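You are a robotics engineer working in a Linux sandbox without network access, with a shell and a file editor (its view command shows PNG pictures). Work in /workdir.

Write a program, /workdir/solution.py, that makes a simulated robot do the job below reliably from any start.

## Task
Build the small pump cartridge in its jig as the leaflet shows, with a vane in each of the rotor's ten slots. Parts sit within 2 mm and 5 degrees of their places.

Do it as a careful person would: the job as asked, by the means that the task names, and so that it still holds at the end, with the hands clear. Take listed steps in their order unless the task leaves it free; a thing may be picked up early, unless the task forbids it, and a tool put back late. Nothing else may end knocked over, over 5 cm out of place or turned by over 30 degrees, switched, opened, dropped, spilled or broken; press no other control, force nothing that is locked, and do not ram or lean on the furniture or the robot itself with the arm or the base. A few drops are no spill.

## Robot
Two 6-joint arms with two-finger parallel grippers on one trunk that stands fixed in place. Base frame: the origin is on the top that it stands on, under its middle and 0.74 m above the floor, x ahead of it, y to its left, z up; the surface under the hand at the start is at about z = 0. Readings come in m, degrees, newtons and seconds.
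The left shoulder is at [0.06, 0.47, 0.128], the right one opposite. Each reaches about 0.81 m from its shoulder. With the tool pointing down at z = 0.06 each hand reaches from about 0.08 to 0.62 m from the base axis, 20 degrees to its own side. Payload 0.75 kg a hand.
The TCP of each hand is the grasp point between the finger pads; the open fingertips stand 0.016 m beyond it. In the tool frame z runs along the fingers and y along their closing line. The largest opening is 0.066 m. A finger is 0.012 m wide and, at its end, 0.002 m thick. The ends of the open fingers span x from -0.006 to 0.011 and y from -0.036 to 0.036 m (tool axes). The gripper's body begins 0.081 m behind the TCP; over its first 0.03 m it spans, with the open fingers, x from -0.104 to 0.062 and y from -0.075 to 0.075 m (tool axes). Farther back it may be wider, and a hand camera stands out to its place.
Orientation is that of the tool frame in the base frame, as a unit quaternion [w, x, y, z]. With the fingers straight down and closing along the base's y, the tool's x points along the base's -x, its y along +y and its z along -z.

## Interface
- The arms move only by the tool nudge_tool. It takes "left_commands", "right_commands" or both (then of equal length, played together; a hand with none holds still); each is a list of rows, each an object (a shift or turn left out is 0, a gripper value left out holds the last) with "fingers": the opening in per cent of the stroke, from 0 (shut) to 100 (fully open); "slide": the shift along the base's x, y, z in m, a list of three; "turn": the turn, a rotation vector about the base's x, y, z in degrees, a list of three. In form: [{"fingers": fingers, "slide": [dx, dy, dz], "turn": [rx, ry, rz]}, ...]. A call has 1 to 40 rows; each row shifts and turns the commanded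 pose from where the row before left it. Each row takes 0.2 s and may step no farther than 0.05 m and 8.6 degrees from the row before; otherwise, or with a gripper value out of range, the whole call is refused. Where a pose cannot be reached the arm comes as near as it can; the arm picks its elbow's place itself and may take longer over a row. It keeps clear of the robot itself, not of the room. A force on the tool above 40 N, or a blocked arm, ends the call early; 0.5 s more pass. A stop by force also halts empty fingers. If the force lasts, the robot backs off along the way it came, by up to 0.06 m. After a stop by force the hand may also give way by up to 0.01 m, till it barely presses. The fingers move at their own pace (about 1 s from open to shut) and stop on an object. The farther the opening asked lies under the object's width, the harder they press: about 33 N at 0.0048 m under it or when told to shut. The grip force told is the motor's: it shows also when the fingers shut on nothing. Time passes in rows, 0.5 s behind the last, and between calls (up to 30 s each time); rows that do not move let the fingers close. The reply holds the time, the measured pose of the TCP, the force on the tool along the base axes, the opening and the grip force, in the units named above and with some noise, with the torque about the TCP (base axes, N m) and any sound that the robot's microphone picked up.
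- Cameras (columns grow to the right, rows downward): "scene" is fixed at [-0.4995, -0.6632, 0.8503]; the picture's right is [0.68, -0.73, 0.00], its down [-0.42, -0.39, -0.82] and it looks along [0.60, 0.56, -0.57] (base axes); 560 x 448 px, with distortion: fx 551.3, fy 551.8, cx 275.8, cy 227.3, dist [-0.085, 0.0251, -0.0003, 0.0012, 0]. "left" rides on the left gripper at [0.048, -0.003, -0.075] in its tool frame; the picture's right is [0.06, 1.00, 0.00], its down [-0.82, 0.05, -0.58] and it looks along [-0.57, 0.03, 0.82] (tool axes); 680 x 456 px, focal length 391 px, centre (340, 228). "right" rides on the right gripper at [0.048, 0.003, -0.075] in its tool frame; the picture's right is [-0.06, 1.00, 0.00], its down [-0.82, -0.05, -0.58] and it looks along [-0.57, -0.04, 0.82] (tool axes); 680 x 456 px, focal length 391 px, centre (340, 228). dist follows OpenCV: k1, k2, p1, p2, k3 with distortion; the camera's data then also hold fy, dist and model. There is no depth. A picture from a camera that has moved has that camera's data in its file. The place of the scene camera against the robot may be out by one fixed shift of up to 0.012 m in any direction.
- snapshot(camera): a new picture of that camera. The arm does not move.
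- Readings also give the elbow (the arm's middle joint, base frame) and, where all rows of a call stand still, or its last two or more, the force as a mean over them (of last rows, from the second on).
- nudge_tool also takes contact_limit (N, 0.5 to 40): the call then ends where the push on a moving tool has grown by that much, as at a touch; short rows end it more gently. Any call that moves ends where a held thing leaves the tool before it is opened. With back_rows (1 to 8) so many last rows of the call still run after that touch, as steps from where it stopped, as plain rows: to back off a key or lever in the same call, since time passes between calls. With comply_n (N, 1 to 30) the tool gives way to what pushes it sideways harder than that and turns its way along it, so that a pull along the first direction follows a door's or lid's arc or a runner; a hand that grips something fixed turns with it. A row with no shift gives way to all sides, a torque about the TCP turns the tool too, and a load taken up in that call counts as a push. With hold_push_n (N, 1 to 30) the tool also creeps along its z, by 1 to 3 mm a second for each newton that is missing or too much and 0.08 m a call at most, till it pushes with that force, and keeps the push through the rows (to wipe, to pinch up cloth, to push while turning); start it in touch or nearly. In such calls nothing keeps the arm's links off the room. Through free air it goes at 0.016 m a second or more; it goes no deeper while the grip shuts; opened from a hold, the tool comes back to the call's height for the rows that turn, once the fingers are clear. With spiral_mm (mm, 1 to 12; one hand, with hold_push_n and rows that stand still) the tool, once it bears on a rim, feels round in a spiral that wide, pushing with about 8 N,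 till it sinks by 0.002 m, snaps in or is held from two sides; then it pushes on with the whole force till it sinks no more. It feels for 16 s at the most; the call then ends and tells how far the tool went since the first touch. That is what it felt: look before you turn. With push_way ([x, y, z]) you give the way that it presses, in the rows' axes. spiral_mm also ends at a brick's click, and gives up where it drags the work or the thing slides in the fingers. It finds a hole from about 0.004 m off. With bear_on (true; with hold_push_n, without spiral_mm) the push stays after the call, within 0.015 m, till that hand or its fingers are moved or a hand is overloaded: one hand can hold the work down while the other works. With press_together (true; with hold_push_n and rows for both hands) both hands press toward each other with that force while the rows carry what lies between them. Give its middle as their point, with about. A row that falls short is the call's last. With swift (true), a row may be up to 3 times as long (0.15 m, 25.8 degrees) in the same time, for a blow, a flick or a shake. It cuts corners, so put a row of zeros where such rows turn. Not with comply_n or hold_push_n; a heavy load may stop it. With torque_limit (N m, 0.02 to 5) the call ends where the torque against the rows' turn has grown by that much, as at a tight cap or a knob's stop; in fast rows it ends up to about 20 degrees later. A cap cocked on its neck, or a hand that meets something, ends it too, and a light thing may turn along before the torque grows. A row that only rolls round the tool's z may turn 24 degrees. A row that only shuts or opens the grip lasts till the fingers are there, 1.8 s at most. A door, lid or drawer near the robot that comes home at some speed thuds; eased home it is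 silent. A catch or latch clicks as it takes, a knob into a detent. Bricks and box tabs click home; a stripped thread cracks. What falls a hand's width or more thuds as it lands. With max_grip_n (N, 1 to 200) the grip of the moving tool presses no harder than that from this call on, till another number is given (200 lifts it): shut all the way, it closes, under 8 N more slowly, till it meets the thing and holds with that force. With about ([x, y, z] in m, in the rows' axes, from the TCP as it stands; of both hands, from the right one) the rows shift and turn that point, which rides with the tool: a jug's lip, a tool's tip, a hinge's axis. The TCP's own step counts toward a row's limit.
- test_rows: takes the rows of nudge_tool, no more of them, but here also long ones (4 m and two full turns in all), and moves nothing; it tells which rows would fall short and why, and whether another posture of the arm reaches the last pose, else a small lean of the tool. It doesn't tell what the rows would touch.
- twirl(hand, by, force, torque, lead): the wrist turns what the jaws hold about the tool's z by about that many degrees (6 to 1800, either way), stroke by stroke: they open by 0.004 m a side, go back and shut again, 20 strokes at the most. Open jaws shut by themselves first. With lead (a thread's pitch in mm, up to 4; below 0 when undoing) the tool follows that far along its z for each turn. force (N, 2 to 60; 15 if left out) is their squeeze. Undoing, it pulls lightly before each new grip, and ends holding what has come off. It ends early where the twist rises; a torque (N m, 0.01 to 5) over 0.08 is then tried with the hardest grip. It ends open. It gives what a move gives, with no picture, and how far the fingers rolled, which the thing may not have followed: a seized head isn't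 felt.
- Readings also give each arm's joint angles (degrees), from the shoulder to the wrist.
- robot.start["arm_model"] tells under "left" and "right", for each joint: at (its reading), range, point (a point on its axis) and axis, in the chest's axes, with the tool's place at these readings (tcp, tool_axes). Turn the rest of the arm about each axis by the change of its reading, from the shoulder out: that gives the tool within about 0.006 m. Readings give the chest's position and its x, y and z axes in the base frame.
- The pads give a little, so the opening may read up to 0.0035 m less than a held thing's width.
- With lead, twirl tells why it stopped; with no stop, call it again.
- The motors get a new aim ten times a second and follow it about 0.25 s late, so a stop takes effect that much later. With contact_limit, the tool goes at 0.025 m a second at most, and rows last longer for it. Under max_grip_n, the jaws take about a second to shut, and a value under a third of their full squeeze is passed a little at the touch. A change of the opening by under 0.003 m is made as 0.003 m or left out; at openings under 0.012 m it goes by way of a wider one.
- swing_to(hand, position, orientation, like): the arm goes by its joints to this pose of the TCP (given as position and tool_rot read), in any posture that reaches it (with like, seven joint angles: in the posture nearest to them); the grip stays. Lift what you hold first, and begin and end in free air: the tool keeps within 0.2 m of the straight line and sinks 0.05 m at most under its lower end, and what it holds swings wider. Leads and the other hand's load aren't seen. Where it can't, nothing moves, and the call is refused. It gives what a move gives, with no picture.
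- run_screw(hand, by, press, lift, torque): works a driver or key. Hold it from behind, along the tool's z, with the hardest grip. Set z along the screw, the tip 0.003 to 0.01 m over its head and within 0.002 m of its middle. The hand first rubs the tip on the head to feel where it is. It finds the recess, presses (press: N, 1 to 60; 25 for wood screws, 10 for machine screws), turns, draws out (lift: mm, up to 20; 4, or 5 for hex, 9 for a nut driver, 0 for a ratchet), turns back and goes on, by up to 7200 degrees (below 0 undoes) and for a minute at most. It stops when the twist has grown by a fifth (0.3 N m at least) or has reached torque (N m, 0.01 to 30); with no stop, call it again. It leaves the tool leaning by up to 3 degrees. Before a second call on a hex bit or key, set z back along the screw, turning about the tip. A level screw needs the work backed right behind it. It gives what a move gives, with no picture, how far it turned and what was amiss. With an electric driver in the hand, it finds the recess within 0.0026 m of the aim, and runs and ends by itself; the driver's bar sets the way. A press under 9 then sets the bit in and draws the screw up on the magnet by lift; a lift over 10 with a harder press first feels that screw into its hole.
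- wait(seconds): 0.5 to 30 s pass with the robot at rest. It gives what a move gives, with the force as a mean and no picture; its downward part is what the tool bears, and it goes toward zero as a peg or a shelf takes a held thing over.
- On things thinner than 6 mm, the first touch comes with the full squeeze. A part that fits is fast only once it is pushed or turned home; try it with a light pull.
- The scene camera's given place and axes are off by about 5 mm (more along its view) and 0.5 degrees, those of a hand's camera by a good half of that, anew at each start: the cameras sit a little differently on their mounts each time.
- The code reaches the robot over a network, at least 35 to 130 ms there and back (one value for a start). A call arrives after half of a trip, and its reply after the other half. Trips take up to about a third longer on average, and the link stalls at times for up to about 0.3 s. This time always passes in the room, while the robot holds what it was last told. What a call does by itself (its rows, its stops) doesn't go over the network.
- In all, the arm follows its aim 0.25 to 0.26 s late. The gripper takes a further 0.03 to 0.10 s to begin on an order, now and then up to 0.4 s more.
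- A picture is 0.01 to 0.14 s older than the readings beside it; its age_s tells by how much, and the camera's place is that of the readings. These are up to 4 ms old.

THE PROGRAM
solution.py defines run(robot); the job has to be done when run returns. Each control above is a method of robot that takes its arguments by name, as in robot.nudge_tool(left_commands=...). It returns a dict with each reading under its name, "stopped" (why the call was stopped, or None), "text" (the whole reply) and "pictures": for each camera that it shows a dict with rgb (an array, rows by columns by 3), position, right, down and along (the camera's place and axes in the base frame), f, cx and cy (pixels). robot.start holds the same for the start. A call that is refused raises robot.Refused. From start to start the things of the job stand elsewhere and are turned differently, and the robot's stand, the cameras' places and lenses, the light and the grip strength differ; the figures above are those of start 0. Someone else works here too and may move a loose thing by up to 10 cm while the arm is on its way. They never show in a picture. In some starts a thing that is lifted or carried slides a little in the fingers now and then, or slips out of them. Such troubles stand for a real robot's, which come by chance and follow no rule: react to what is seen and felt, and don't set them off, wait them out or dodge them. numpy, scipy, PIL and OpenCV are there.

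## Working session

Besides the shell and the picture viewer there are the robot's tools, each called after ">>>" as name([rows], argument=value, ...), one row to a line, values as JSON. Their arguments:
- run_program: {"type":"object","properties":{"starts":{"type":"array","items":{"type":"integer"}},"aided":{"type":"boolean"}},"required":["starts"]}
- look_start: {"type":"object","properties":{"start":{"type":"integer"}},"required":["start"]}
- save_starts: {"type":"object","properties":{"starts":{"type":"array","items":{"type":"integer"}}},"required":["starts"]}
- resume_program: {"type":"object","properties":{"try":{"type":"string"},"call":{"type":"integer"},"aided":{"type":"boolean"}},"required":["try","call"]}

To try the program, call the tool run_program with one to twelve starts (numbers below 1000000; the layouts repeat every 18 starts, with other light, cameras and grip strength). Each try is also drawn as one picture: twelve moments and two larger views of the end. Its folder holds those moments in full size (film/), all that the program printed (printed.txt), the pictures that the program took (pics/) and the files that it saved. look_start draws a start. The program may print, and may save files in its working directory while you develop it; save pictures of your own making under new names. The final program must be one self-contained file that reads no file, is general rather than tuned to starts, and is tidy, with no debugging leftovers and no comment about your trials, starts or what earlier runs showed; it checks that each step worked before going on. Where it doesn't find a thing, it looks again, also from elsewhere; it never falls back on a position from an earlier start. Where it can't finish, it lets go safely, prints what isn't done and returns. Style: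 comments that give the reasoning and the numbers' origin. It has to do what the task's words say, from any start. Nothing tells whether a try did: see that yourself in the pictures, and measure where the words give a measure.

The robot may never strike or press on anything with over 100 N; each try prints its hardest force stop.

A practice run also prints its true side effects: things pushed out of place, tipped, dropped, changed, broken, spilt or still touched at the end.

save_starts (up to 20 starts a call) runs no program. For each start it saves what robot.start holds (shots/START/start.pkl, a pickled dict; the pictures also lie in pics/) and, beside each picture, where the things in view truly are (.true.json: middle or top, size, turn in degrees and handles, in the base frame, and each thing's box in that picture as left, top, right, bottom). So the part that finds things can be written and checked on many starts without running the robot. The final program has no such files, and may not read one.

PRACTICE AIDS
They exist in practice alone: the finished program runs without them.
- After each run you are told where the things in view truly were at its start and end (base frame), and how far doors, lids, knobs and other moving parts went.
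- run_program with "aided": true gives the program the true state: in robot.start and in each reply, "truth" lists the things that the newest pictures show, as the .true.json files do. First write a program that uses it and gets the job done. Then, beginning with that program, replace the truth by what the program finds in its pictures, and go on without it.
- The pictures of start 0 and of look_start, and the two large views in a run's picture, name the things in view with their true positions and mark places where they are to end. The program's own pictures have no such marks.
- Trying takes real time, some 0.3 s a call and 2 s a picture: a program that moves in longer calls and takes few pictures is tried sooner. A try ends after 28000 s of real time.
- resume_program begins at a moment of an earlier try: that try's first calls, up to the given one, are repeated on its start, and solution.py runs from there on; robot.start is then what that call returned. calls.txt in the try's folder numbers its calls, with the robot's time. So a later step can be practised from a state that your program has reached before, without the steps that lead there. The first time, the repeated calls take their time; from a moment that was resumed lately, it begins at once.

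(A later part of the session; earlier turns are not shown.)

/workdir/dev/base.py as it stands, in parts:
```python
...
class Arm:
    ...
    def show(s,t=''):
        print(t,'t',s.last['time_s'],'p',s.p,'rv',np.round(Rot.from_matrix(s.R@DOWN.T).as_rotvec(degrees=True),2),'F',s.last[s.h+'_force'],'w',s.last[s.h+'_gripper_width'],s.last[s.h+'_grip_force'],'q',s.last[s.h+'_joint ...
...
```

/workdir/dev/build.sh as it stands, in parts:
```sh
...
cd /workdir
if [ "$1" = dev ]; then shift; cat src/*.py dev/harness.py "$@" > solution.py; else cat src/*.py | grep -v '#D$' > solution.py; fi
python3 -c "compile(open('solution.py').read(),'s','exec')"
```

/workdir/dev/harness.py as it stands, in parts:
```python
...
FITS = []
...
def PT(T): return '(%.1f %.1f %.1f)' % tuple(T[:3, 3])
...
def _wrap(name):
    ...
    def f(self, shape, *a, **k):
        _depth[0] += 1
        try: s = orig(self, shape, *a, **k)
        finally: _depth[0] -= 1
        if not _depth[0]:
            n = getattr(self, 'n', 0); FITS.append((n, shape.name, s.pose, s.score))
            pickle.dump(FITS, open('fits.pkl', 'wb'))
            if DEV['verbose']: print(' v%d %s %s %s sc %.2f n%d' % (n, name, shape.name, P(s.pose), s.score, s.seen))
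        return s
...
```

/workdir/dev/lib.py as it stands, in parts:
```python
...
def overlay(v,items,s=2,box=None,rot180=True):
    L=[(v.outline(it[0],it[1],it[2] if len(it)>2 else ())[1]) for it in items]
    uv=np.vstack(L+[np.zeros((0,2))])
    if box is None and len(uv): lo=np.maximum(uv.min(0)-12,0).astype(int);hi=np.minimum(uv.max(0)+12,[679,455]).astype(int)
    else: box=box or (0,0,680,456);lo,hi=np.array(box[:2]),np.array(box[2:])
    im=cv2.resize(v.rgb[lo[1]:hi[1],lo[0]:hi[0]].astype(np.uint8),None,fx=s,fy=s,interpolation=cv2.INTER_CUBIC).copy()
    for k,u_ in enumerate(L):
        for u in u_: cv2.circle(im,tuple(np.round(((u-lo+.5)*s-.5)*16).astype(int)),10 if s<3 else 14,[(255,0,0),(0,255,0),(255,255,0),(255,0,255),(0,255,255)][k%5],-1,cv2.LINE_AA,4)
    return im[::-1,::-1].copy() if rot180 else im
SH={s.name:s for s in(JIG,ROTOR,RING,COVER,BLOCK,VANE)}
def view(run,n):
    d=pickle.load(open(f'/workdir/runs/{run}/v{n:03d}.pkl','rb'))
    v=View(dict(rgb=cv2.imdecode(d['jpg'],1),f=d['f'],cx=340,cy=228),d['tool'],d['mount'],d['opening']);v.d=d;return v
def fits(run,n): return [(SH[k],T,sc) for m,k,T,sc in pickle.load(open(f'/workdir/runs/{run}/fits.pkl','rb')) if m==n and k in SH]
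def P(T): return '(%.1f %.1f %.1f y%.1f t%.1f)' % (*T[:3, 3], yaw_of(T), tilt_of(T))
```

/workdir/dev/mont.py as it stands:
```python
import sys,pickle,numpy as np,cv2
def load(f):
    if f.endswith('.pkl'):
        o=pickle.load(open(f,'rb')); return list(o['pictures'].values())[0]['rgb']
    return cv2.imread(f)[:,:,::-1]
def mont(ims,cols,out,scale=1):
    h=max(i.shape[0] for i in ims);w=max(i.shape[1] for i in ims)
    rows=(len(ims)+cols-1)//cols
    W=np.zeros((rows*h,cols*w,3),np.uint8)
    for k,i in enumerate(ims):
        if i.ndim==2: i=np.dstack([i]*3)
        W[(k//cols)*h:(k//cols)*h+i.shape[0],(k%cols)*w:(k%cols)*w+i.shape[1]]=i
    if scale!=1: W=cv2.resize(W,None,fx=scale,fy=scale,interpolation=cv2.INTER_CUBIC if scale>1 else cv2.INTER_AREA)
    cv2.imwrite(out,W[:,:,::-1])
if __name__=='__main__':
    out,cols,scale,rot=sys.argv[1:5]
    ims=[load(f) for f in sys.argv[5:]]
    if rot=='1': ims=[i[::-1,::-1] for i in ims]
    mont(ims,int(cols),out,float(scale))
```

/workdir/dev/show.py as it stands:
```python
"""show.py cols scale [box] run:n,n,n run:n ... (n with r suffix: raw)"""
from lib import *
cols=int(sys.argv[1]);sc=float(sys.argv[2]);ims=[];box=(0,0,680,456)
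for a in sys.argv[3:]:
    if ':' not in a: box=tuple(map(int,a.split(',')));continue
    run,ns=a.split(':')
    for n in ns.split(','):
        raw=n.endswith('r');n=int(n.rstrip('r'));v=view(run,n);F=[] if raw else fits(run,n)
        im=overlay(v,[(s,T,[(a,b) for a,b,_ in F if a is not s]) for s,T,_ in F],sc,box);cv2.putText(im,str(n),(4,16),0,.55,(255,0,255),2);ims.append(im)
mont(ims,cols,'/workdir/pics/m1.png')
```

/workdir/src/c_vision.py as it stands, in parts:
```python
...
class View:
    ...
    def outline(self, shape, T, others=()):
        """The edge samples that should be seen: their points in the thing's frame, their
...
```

View /workdir/pics/m1.png

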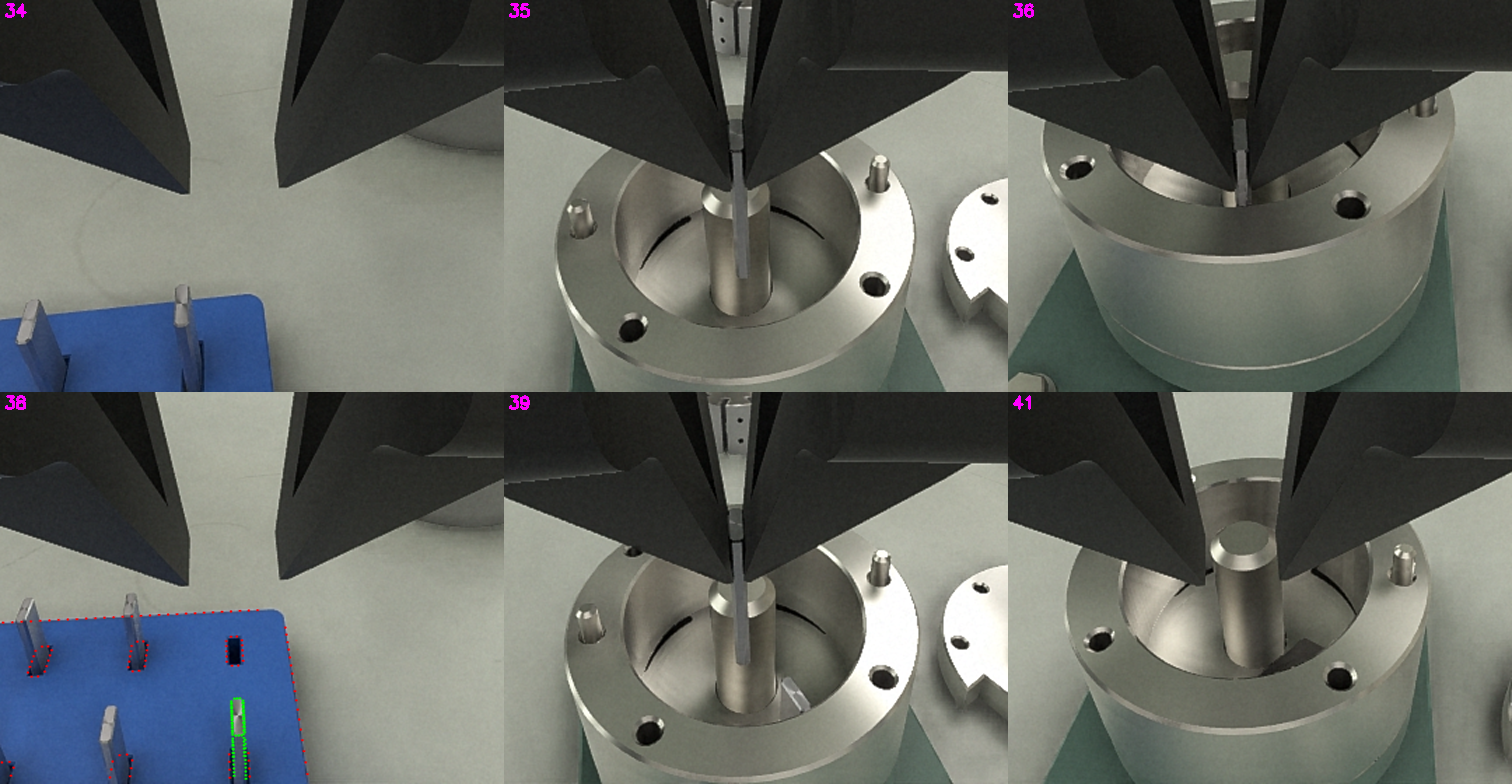

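```bash
cd /workdir && python3 - <<'EOF'
s=open('dev/harness.py').read()
s=s.replace("FITS.append((n, shape.name, s.pose, s.score))","others = k.get('others', a[2] if name == 'fit' and len(a) > 2 else a[4] if name == 'find' and len(a) > 4 else ()); FITS.append((n, shape.name, s.pose, s.score, self.outline(shape, s.pose, others)[1].astype(np.float32)))")
open('dev/harness.py','w').write(s)
s=open('dev/lib.py').read()
s=s.replace("L=[(v.outline(it[0],it[1],it[2] if len(it)>2 else ())[1]) for it in items]","L=[it if isinstance(it,np.ndarray) else (v.outline(it[0],it[1],it[2] if len(it)>2 else ())[1]) for it in items]")
s=s.replace("def fits(run,n): return [(SH[k],T,sc) for m,k,T,sc in pickle.load(open(f'/workdir/runs/{run}/fits.pkl','rb')) if m==n and k in SH]",
"def fits(run,n): return [(SH.get(f[1]),*f[2:]) for f in pickle.load(open(f'/workdir/runs/{run}/fits.pkl','rb')) if f[0]==n]\ndef PT(T): return '(%.1f %.1f %.1f)' % tuple(T[:3, 3])")
open('dev/lib.py','w').write(s)
s=open('dev/show.py').read()
s=s.replace("[(s,T,[(a,b) for a,b,_ in F if a is not s]) for s,T,_ in F]","[f[3] if len(f)>3 else f[:2] for f in F]")
open('dev/show.py','w').write(s)
EOF
cd dev; python3 - <<'EOF'
from lib import *
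ims=[]
for run,n,box,s in(('019_start5',33,(215,70,465,270),3),('018_start6',28,(215,50,465,250),3),('019_start0',38,(265,0,365,80),7.5),('019_start0',39,(300,60,400,140),7.5)):
    ims.append(overlay(view(run,n),[],s,box) if s==3 else cv2.resize(overlay(view(run,n),[],1,box),(750,600),interpolation=cv2.INTER_CUBIC))
mont(ims,2,'/workdir/pics/m1.png')
EOF
```

```text
(no output)
```

View /workdir/pics/m1.png

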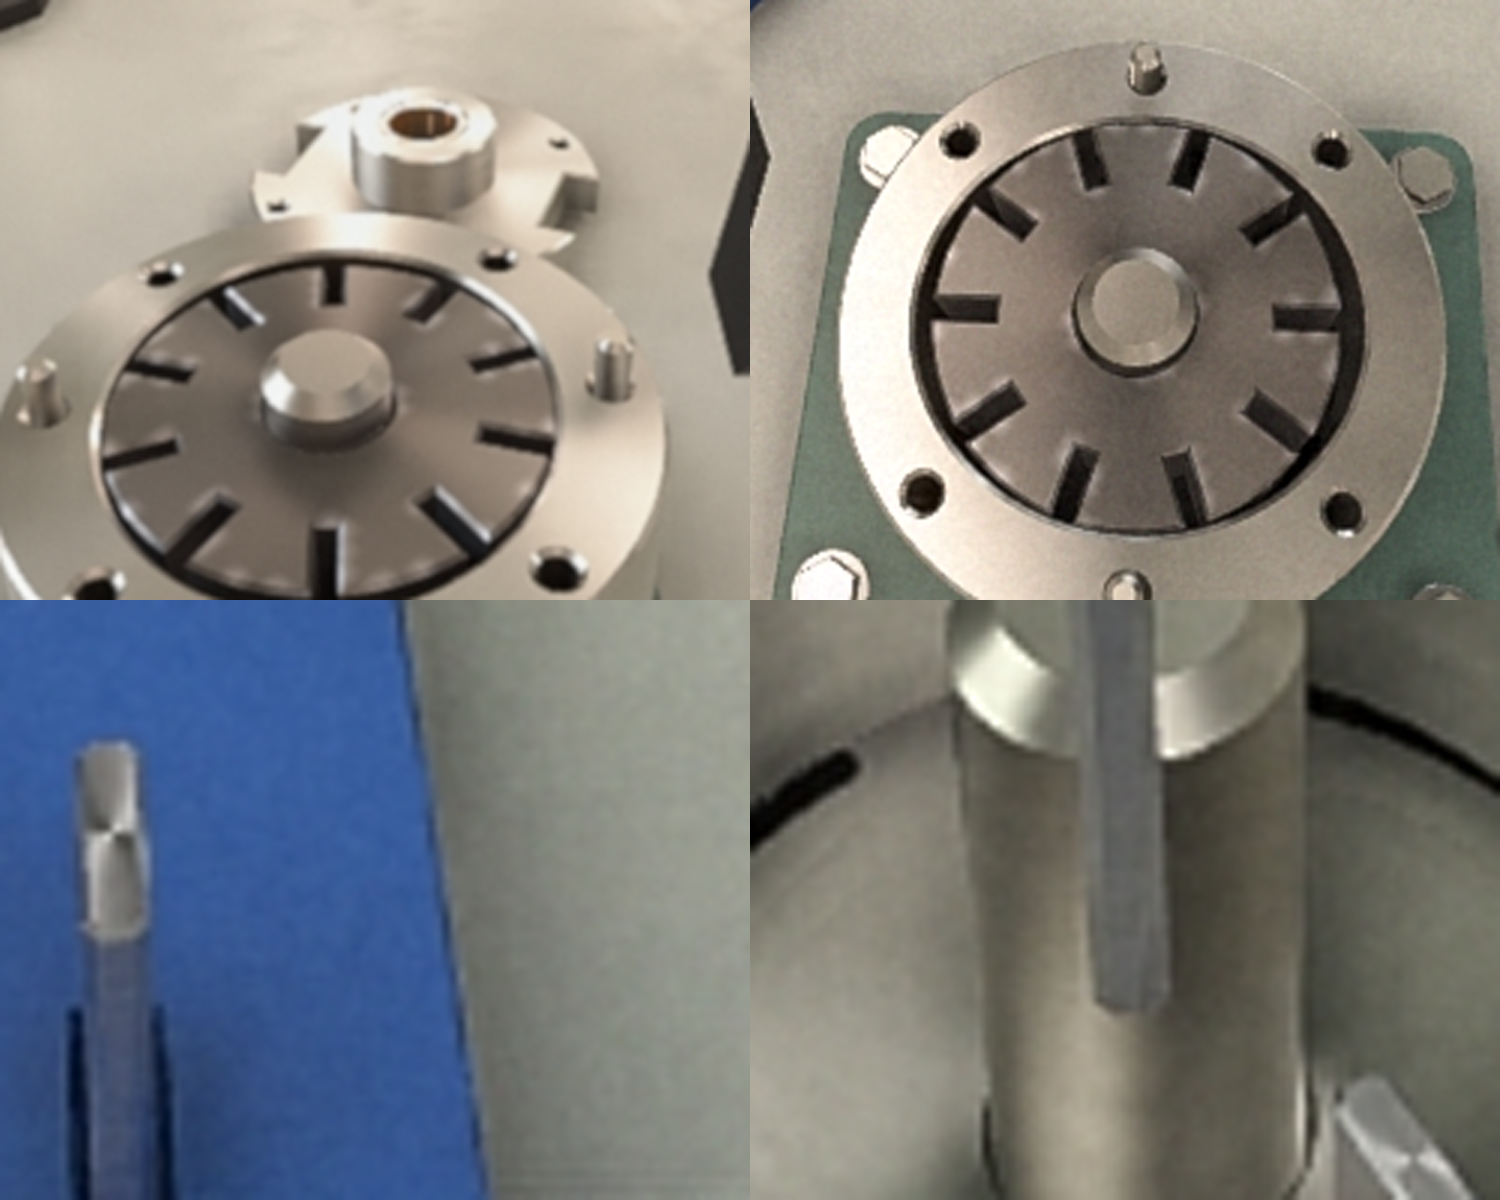

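```bash
cd /workdir; ls; ls src dev; wc -l src/*.py
```

```text
dev
pics
runs
shots
solution.py
src
start0
dev:
base.py
build.sh
cover.pkl
crop.py
e1.py
e2.py
e3.py
e4.py
e5.py
e6.py
e7.py
finger.pkl
g1.py
g2.py
g3.py
g4.py
g5.py
g6.py
geo.py
harness.py
i1.py
i2.py
i3.py
i4.py
id.pkl
layouts.py
lib.py
mont.py
plate.pkl
plot.py
ring.pkl
rotor.pkl
s1.py
s2.py
s3.py
show.py
t1.py
t2.py
t3.py
t4.py
t5.py
x1.py
x2.py
x3.py
x4.py
x5.py
x6.py

src:
a_head.py
b_shapes.py
c_vision.py
d_arm.py
e_bench.py
f_parts.py
g_vanes.py
   99 src/a_head.py
  179 src/b_shapes.py
  183 src/c_vision.py
  252 src/d_arm.py
   96 src/e_bench.py
  225 src/f_parts.py
  143 src/g_vanes.py
 1177 total
```

```bash
cd /workdir; cat src/a_head.py src/b_shapes.py
```

```text
"""Builds the small pump cartridge: rotor, cam ring, ten vanes, inlet cover.

Lengths are in mm and angles in degrees; poses are 4x4 matrices in the base frame.
"""
import copy
from collections import namedtuple

import cv2
import numpy as np
from scipy.optimize import least_squares
from scipy.spatial.transform import Rotation

UP = np.array([0.0, 0.0, 1.0])


class Trouble(Exception):
    """A step that could not be done."""


# ---------------------------------------------------------------- poses

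def rot(vector):
    """Rotation matrix of a rotation vector in degrees."""
    return cv2.Rodrigues(np.radians(np.asarray(vector, float)))[0]


def rotvec(matrix):
    return Rotation.from_matrix(matrix[:3, :3]).as_rotvec(degrees=True)


def pose(place=(0, 0, 0), axes=None):
    T = np.eye(4)
    T[:3, 3] = place
    if axes is not None:
        T[:3, :3] = axes
    return T


def level(place, yaw):
    """An upright pose."""
    return pose(place, rot(UP * yaw))


def inv(T):
    return pose(-T[:3, :3].T @ T[:3, 3], T[:3, :3].T)


def apply(T, points):
    return np.asarray(points, float) @ T[:3, :3].T + T[:3, 3]


def nudged(T, twist):
    """T shifted by twist[:3] and turned about its own origin by twist[3:], along the outer axes."""
    return pose(T[:3, 3] + twist[:3], rot(twist[3:]) @ T[:3, :3])


def twist_to(T, goal):
    """The twist with which nudged() takes T to goal."""
    return np.r_[goal[:3, 3] - T[:3, 3], rotvec(goal[:3, :3] @ T[:3, :3].T)]


def raised(T, height):
    return pose(T[:3, 3] + UP * height, T[:3, :3])


def yaw_of(T):
    return np.degrees(np.arctan2(T[1, 0] - T[0, 1], T[0, 0] + T[1, 1]))


def tilt_of(T):
    return np.degrees(np.arccos(np.clip(T[2, 2], -1, 1)))


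def wrap(angle, period=360.0):
    return (angle + period / 2) % period - period / 2


def polar(radius, angle, z=0.0):
    return np.array([radius * np.cos(np.radians(angle)), radius * np.sin(np.radians(angle)), z])


def bearing(vector):
    return np.degrees(np.arctan2(vector[1], vector[0]))


def norm(vector):
    return float(np.linalg.norm(vector))


def unit(vectors):
    return vectors / np.maximum(np.linalg.norm(vectors, axis=-1, keepdims=True), 1e-9)


def pointing_down(yaw, lean=0.0):
    """Tool axes with the fingers down. The camera then looks along the bearing yaw;
    a positive lean swings the fingertips back under it, so that it looks more steeply."""
    return rot(UP * yaw) @ rot([0, 180 + lean, 0])



# ---------------------------------------------------------------- what the things look like
# All sizes were measured in close pictures from many sides. Each thing has its origin in
# the middle of its underside; x runs through the dowel pins (or their holes, or a slot).

JIG_TOP = 14.0
PLATE_TOP = 32.0
SHAFT_TOP = 73.0
PIN_TOP = 75.0
PIN_X = 38.8
BODY = 34.0                       # height of the rotor, the ring and the vanes
STACK_TOP = PLATE_TOP + BODY
ROTOR_RADIUS = 31.0
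SLOT_PITCH = 36.0
SLOT_FOOT = 20.7                  # radius at which a slot begins
RING_RADIUS = 46.0
RING_BORE = (31.7, 34.5)          # half axes of the cam
BOSS_RADIUS, BOSS_TOP = 18.3, 28.0
VANE_WIDTH, VANE_THICKNESS = 9.6, 2.8
BLOCK_TOP = 16.0
POCKETS = [np.array([x, y, 4.0]) for x in (-19.0, 19.0) for y in (-60.0, -30.0, 0.0, 30.0, 60.0)]
BOLT_HOLES = [polar(40.0, angle)[:2] for angle in (48, 132, 228, 312)]
PIN_HOLES = [(-PIN_X, 0.0), (PIN_X, 0.0)]
FINGERTIP = np.array([3.5, 0.0, 15.3])   # middle of the pads' end, in the tool frame

# edges: rows of (point, tangent, dark), where dark is 1 if the left side is the darker one,
#     -1 if the right side is, and 0 if that depends on the light
# posts: upright cylinders (x, y, radius, from z, to z), whose outline depends on the viewer
# solid: tells which points lie inside, so that hidden edges are left out
# faces: heights of the edges that are seen from anywhere above, used in searching
# period: the turn after which the thing looks the same
Shape = namedtuple("Shape", "name edges posts solid faces period")


def arc(radius, z, centre=(0, 0), span=(0, 360), dark=0, spacing=2.0):
    """Edge samples on a level circle or ellipse, anticlockwise."""
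    a, b = np.broadcast_to(radius, 2)
    count = max(3, int(np.radians(span[1] - span[0]) * a / spacing))
    t = np.radians(span[0] + (span[1] - span[0]) * (np.arange(count) + 0.5) / count)
    points = np.c_[centre[0] + a * np.cos(t), centre[1] + b * np.sin(t), np.full(count, z)]
    return np.c_[points, unit(np.c_[-a * np.sin(t), b * np.cos(t), 0 * t]), np.full(count, dark)]


def line(start, end, dark=0, spacing=2.0):
    start, way = np.array(start, float), np.subtract(end, start)
    count = max(2, int(norm(way) / spacing))
    points = start + np.outer((np.arange(count) + 0.5) / count, way)
    return np.c_[points, np.tile(unit(way), (count, 1)), np.full(count, dark)]


def rectangle(half_x, half_y, z, corner, dark=0, spacing=2.0):
    """The four sides of a level rectangle without its corners, anticlockwise."""
    sides = [line([half_x, corner - half_y, z], [half_x, half_y - corner, z], dark, spacing),
             line([half_x - corner, half_y, z], [corner - half_x, half_y, z], dark, spacing)]
    return repeated(sides, (0, 180))


def moved(edges, T):
    return np.c_[apply(T, edges[:, :3]), edges[:, 3:6] @ T[:3, :3].T, edges[:, 6]]


def repeated(pieces, angles):
    return np.vstack([moved(np.vstack(pieces), level((0, 0, 0), angle)) for angle in angles])


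def in_post(points, radius, top, centre=(0, 0), bottom=-1.0):
    """Solids are kept 0.3 mm small, so that they do not hide their own edges."""
    x, y, z = np.moveaxis(points, -1, 0)
    return (np.hypot(x - centre[0], y - centre[1]) < radius - 0.3) & (z > bottom) & (z < top - 0.3)


def in_box(points, half_x, half_y, top):
    x, y, z = np.moveaxis(points, -1, 0)
    return (abs(x) < half_x - 0.3) & (abs(y) < half_y - 0.3) & (z > 0.3) & (z < top - 0.3)


def plate_shape():
    port = [arc(34.3, PLATE_TOP, span=(25, 65), dark=1), arc(31.3, PLATE_TOP, span=(25, 65), dark=-1),
            arc(1.5, PLATE_TOP, polar(32.8, 64.9), (95, 215), dark=1),
            arc(1.5, PLATE_TOP, polar(32.8, 25.1), (235, 355), dark=1)]
    edges = [arc(45.66, PLATE_TOP, spacing=3), arc(6.24, SHAFT_TOP), repeated(port, (0, 90, 180, 270))]
    edges += [arc(2.08, PLATE_TOP, hole, dark=1, spacing=1.3) for hole in BOLT_HOLES]
    edges += [arc(1.6, PIN_TOP, pin, spacing=1.2) for pin in PIN_HOLES]
    posts = [(0, 0, 8.64, PLATE_TOP + 3, SHAFT_TOP - 3)]
    posts += [(x, y, 2.41, PLATE_TOP + 3, PIN_TOP - 2) for x, y in PIN_HOLES]

    def solid(p):
        return (in_post(p, RING_RADIUS - 0.3, PLATE_TOP) | in_post(p, 8.4, SHAFT_TOP - 1)
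                | in_post(abs(p), 2.2, PIN_TOP - 1, PIN_HOLES[1]))
    return Shape("plate", np.vstack(edges), posts, solid, (PLATE_TOP,), 180)


def jig_shape():
    """The plate with the jig's foot. The plate can turn a little in it, so this is only for finding it."""
    foot = rectangle(51.7, 64.7, JIG_TOP, corner=12, spacing=4)
    return PLATE._replace(name="jig", edges=np.vstack([PLATE.edges, foot]), faces=(JIG_TOP, PLATE_TOP))


def rotor_shape():
    half = 1.9
    sector = [arc(30.65, BODY, span=(5, 31)), arc(ROTOR_RADIUS, 0, span=(5, 31), spacing=4),
              line([SLOT_FOOT, 1.4, BODY], [SLOT_FOOT, -1.4, BODY], spacing=0.9),
              line([SLOT_FOOT + 0.7, -half, BODY], [30, -half, BODY], spacing=1.2),
              line([30, half, BODY], [SLOT_FOOT + 0.7, half, BODY], spacing=1.2)]
    edges = np.vstack([arc(9.5, BODY), repeated(sector, np.arange(10) * SLOT_PITCH)])
    return Shape("rotor", edges, [(0, 0, ROTOR_RADIUS, 2, BODY - 2)],
                 lambda p: in_post(p, ROTOR_RADIUS - 0.3, BODY), (BODY,), SLOT_PITCH)


def ring_shape():
    edges = [arc(45.6, BODY, spacing=3), arc(RING_RADIUS, 0, spacing=5),
             arc((32.4, 35.15), BODY, spacing=3), arc(RING_BORE, 0, spacing=5)]
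    edges += [arc(2.8, BODY, hole, dark=1, spacing=1.2) for hole in BOLT_HOLES + PIN_HOLES]

    def solid(p):
        in_bore = np.hypot(p[..., 0] / RING_BORE[0], p[..., 1] / RING_BORE[1]) < 1.02
        return in_post(p, RING_RADIUS - 0.3, BODY) & ~in_bore
    return Shape("ring", np.vstack(edges), [(0, 0, RING_RADIUS, 2, BODY - 2)], solid, (BODY,), 180)


def cover_shape():
    top, notch_x, notch_y = 12.0, 13.8, 34.7
    half = [arc(45.7, top, span=(-70, 70), spacing=3), arc(RING_RADIUS, 0, span=(-70, 70), spacing=5),
            line([-12, notch_y, top], [12, notch_y, top])]
    half += [line([x, notch_y + 0.5, top], [x, 43, top], spacing=1.4) for x in (-notch_x, notch_x)]
    edges = [repeated(half, (0, 180)), arc(BOSS_RADIUS - 0.3, BOSS_TOP, spacing=3),
             arc(BOSS_RADIUS, top, spacing=4), arc(11.0, BOSS_TOP, spacing=3), arc(9.0, BOSS_TOP, spacing=3)]
    edges += [arc(2.8, top, hole, dark=1, spacing=1.2) for hole in BOLT_HOLES + PIN_HOLES]

    def solid(p):
        in_notch = (abs(p[..., 0]) < notch_x + 0.3) & (abs(p[..., 1]) > notch_y - 0.3)
        return in_post(p, RING_RADIUS - 0.3, top) & ~in_notch | in_post(p, BOSS_RADIUS - 0.3, BOSS_TOP)
    return Shape("cover", np.vstack(edges), [(0, 0, BOSS_RADIUS, top + 1, BOSS_TOP - 1)], solid,
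                 (top, BOSS_TOP), 180)


def block_shape():
    mouth = rectangle(5.75, 2.5, BLOCK_TOP, corner=0.6)
    edges = [rectangle(36, 77, BLOCK_TOP, corner=7, spacing=3), rectangle(36, 77, 0, corner=7, dark=1, spacing=4)]
    edges += [moved(mouth, pose([x, y, 0])) for x, y, _ in POCKETS]
    return Shape("block", np.vstack(edges), [], lambda p: in_box(p, 36, 77, BLOCK_TOP), (BLOCK_TOP,), 180)


def vane_shape():
    x, y = VANE_WIDTH / 2, VANE_THICKNESS / 2
    edges = [rectangle(x, y, z, corner=0.4, spacing=0.6) for z in (0, BODY)]
    edges += [line([i, j, 1], [i, j, BODY - 1], spacing=1.5) for i in (-x, x) for j in (-y, y)]
    return Shape("vane", np.vstack(edges), [], lambda p: in_box(p, x, y, BODY), (BODY,), 180)


def combined(bodies):
    """One shape for upright bodies (shape, pose) that sit on each other, the uppermost last."""
    edges = np.vstack([moved(shape.edges, T) for shape, T in bodies])
    posts = [(*apply(T, [x, y, 0])[:2], radius, low + T[2, 3], high + T[2, 3])
             for shape, T in bodies for x, y, radius, low, high in shape.posts]
    top, seat = bodies[-1]
    return Shape("jig", edges, posts, lambda p: np.any([shape.solid(apply(inv(T), p)) for shape, T in bodies], 0),
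                 tuple(z + seat[2, 3] for z in top.faces), 180)


def finger_corners(opening, side):
    """Corners of a finger's outline as its own camera sees it, in the tool frame."""
    corners = np.array([[-17.93, 4.56, -30.0], [-1.52, 0, 15.3], [8.48, 0, 15.3], [8.48, 1.55, 15.3],
                        [14.39, 15.33, -15.0]])
    return (corners + [0, opening / 2, 0]) * [1, side, 1]


def finger_shape(opening):
    edges = []
    for side in (-1, 1):
        corners = finger_corners(opening, side)
        for a, b, spacing in zip(corners, corners[1:], (1.6, 0.6, 0.5, 1.2)):
            edges.append(line(a + 0.12 * (b - a), b - 0.12 * (b - a), dark=-side, spacing=spacing))
    return Shape("fingers", np.vstack(edges), [], lambda p: np.zeros(p.shape[:-1], bool), (), 360)


PLATE, ROTOR, RING, COVER = plate_shape(), rotor_shape(), ring_shape(), cover_shape()
JIG, BLOCK, VANE = jig_shape(), block_shape(), vane_shape()
```

```bash
cd /workdir; cat src/c_vision.py
```

```text
# ---------------------------------------------------------------- finding things in a picture

Sighting = namedtuple("Sighting", "pose score seen")   # score: how well the edges agree, 0 to 1


class View:
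    """A picture from a hand's camera, with the pose of that camera."""

    def __init__(self, picture, tool, mount, opening):
        self.rgb = picture["rgb"].astype(np.float32)
        self.smooth = cv2.GaussianBlur(self.rgb, (0, 0), 0.7)
        self.focal = picture["f"]
        self.middle = np.array([picture["cx"], picture["cy"]]) - 0.5
        self.size = np.array(self.rgb.shape[1::-1])
        self.tool, self.mount = tool, mount
        self.free = np.ones(self.rgb.shape[:2], np.uint8)
        if opening is not None:
            self.mask_fingers(opening)

    @property
    def camera(self):
        return self.tool @ self.mount

    def foreseen(self, tool):
        """The same view from another pose of the tool, to tell what would be seen from there."""
        view = copy.copy(self)
        view.tool = tool
        return view

    def mask_fingers(self, opening):
        """Each finger hides a wedge, and its carriage all that lies beside and below that."""
        for side in (-1, 1):
            corners = finger_corners(opening, side)
            outline = self.project(apply(self.tool, corners))
            root = outline[-2] + 1.9 * (outline[-1] - outline[-2])
            outward = 900 * unit(self.project(apply(self.tool, corners[-1] + [0, side, 0])) - outline[-1])
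            polygon = np.vstack([outline[1] + 3 * (outline[0] - outline[1]), outline[1:-1], root,
                                 root + outward, root + outward + [0, 900]])
            cv2.fillPoly(self.free, [np.round(polygon).astype(np.int32)], 0)
        self.free = cv2.erode(self.free, np.ones((5, 5), np.uint8))

    def project(self, points):
        local = apply(inv(self.camera), points)
        return local[..., :2] / np.maximum(local[..., 2:], 1.0) * self.focal + self.middle

    def shows(self, pixels, border=3):
        inside = ((pixels > border) & (pixels < self.size - 1 - border)).all(-1)
        column, row = np.moveaxis(np.clip(pixels, 0, self.size - 1).astype(int), -1, 0)
        return inside & (self.free[row, column] > 0)

    def colours(self, pixels, picture=None):
        pixels = pixels.astype(np.float32)
        return cv2.remap(self.smooth if picture is None else picture, pixels[..., 0], pixels[..., 1],
                         cv2.INTER_CUBIC, borderMode=cv2.BORDER_REPLICATE)

    def unhidden(self, points, bodies):
        """Which points have a clear line to the camera past the bodies (shape, pose)."""
        ways = unit(self.camera[:3, 3] - points)
        clear = self.shows(self.project(points))
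        for shape, T in bodies:
            first = np.maximum(((apply(T, UP * 20) - points) * ways).sum(1) - 55, 0)
            rays = points[:, None] + (first[:, None] + np.r_[1.2, 2, 3, 4.5, 6:110:2])[..., None] * ways[:, None]
            clear[clear] = ~shape.solid(apply(inv(T), rays[clear])).any(1)
        return clear

    def outline(self, shape, T, others=()):
        """The edge samples that should be seen: their points in the thing's frame, their
        pixels, the direction to their left in the picture and their dark side."""
        edges = [shape.edges]
        eye = apply(inv(T), self.camera[:3, 3])
        for x, y, radius, low, high in shape.posts:
            way = eye[:2] - (x, y)
            spread = np.degrees(np.arccos(min(1.0, radius / norm(way))))
            for angle in bearing(way) + np.array([-spread, spread]):
                foot = polar(radius, angle) + (x, y, 0)
                edges.append(line(foot + UP * low, foot + UP * high, spacing=3))
        edges = np.vstack(edges)
        edges = edges[self.unhidden(apply(T, edges[:, :3]), [(shape, T), *others])]
        pixels = self.project(apply(T, edges[:, :3]))
        along = unit(self.project(apply(T, edges[:, :3] + 0.1 * edges[:, 3:6])) - pixels)
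        return edges[:, :3], pixels, along[:, ::-1] * [1, -1], edges[:, 6]

    def nearest_edges(self, pixels, normals, dark, reach):
        """Offset and contrast of the best edge within reach pixels across each sample."""
        across = np.arange(-reach - 1, reach + 1.01, 0.5)
        spots = pixels[:, None] + across[:, None] * normals[:, None]
        colours = self.colours(spots)
        slope = colours[:, 2:] - colours[:, :-2]
        contrast = np.linalg.norm(slope, axis=2) * (slope.sum(2) * dark[:, None] <= 0)
        before, here, after = contrast[:, :-2], contrast[:, 1:-1], contrast[:, 2:]
        across = across[2:-2]
        peaks = (here >= before) & (here >= after) & self.shows(spots[:, 2:-2], 1)
        merit = np.sqrt(here) * peaks * np.exp(-0.5 * (across / (0.8 * reach)) ** 2)
        best = np.arange(len(pixels)), merit.argmax(1)
        bend = np.minimum(before[best] - 2 * here[best] + after[best], -1e-6)
        offset = across[best[1]] + 0.5 * np.clip(0.5 * (before[best] - after[best]) / bend, -0.5, 0.5)
        return offset, here[best] * (merit[best] > 0)

    def agreement(self, pixels, normals, dark):
        """The share of samples that lie on an edge of their own direction, less those across one."""
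        offset, contrast = self.nearest_edges(pixels, normals, dark, 2.5)
        spots = pixels + offset[:, None] * normals
        along = normals[:, ::-1] * [1, -1]
        sides = self.colours(spots[:, None] + 0.5 * np.stack([along, -along], 1))
        lengthwise = ((sides[:, 0] - sides[:, 1]) ** 2).sum(1)
        straight = (contrast ** 2 - lengthwise) / (contrast ** 2 + lengthwise + 25)
        return float(np.mean(straight * np.exp(-0.5 * offset ** 2)))

    def fit(self, shape, guess, slack, others=(), reaches=(6, 4, 3, 2, 2), start=None):
        """Pulls a thing's outline onto the picture's edges. slack holds how far the pose may
        lie from the guess: along and about the guess's own x, y and z."""
        T = guess if start is None else start
        stiffness = 1.0 / np.square(slack)
        for reach in reaches:
            points, pixels, normals, dark = self.outline(shape, T, others)
            if len(points) < 12:
                return Sighting(T, 0.0, 0)
            offset, contrast = self.nearest_edges(pixels, normals, dark, reach)
            found = pixels + offset[:, None] * normals
            trust = np.clip((contrast - 4) / 20, 0, 1)

            def misses(twist):
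                return ((self.project(apply(guess @ nudged(np.eye(4), twist), points)) - found) * normals).sum(1)
            twist = twist_to(np.eye(4), inv(guess) @ T)
            miss = misses(twist)
            slopes = np.column_stack([(misses(twist + step) - miss) / 0.01 for step in 0.01 * np.eye(6)])
            change = np.zeros(6)
            for scale in (reach / 2, reach / 4, reach / 5):
                weighted = slopes.T * (trust / (1 + ((miss + slopes @ change) / scale) ** 2))
                change = -np.linalg.solve(weighted @ slopes + np.diag(stiffness), weighted @ miss + stiffness * twist)
            T = guess @ nudged(np.eye(4), twist + change)
        points, pixels, normals, dark = self.outline(shape, T, others)
        if len(points) < 12:
            return Sighting(T, 0.0, 0)
        return Sighting(T, self.agreement(pixels, normals, dark), len(points))

    def edge_directions(self, frame, z, grid):
        """The picture as seen from straight above on one plane, reduced to the direction of
        its edges: a complex number of twice that angle, so that either polarity counts."""
        x, y = np.meshgrid(grid, grid)
        pixels = self.project(apply(frame, np.dstack([x, y, np.full(x.shape, z)])))
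        distance = norm(apply(frame, UP * z) - self.camera[:3, 3])
        blurred = cv2.GaussianBlur(self.rgb, (0, 0), max(0.6, 0.45 * (grid[1] - grid[0]) * self.focal / distance))
        plan = self.colours(pixels, blurred)
        slope = (cv2.Sobel(plan, -1, 1, 0) + 1j * cv2.Sobel(plan, -1, 0, 1)) / 8
        shown = cv2.erode(self.shows(pixels).astype(np.uint8), np.ones((3, 3), np.uint8))
        return (slope ** 2).sum(2) / ((abs(slope) ** 2).sum(2) + 40) * shown

    def search(self, shape, frame, radius, yaws, count=1, cell=1.2):
        """The likeliest poses of a thing that stands on the frame's plane within radius of
        its origin, by correlating edge directions."""
        half = int((radius + np.hypot(*shape.edges[:, :2].T).max()) / cell) + 2
        size = cv2.getOptimalDFTSize(2 * half)
        grid = (np.arange(size) - half) * cell
        spectra = [np.fft.fft2(self.edge_directions(frame, z, grid)) for z in shape.faces]
        scores = []
        for yaw in yaws:
            total = 0
            for z, spectrum in zip(shape.faces, spectra):
                edges = moved(shape.edges[shape.edges[:, 2] == z], level((0, 0, 0), yaw))
                kernel = np.zeros((size, size), np.complex64)
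                column, row = np.round(edges[:, :2].T / cell).astype(int)
                np.add.at(kernel, (row, column), -(edges[:, 3] + 1j * edges[:, 4]) ** 2)
                total = total + spectrum * np.fft.fft2(kernel).conj()
            scores.append(np.fft.ifft2(total).real)
        best, best_yaw = np.max(scores, 0), np.argmax(scores, 0)
        best[np.hypot(*np.meshgrid(grid, grid)) > radius] = 0
        poses = []
        for _ in range(count):
            row, column = np.unravel_index(best.argmax(), best.shape)
            poses.append(frame @ level((grid[column], grid[row], 0), yaws[best_yaw[row, column]]))
            best[np.hypot(*np.meshgrid(grid - grid[column], grid - grid[row])) < 12] = 0
        return poses

    def find(self, shape, frame, radius, slack, yaw_range=180, others=(), count=1, cell=1.2):
        """Search, then fit; the best sighting. One that is mostly hidden counts for less."""
        reach = min(yaw_range, shape.period / 2)
        yaws = np.linspace(-reach, reach, 2 * int(reach / 3.5) + 1)
        sightings = [self.fit(shape, guess, slack, others)
                     for guess in self.search(shape, frame, radius, yaws, count, cell)]
        return max(sightings, key=lambda s: s.score * min(1.0, s.seen / (0.4 * len(shape.edges))))
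```

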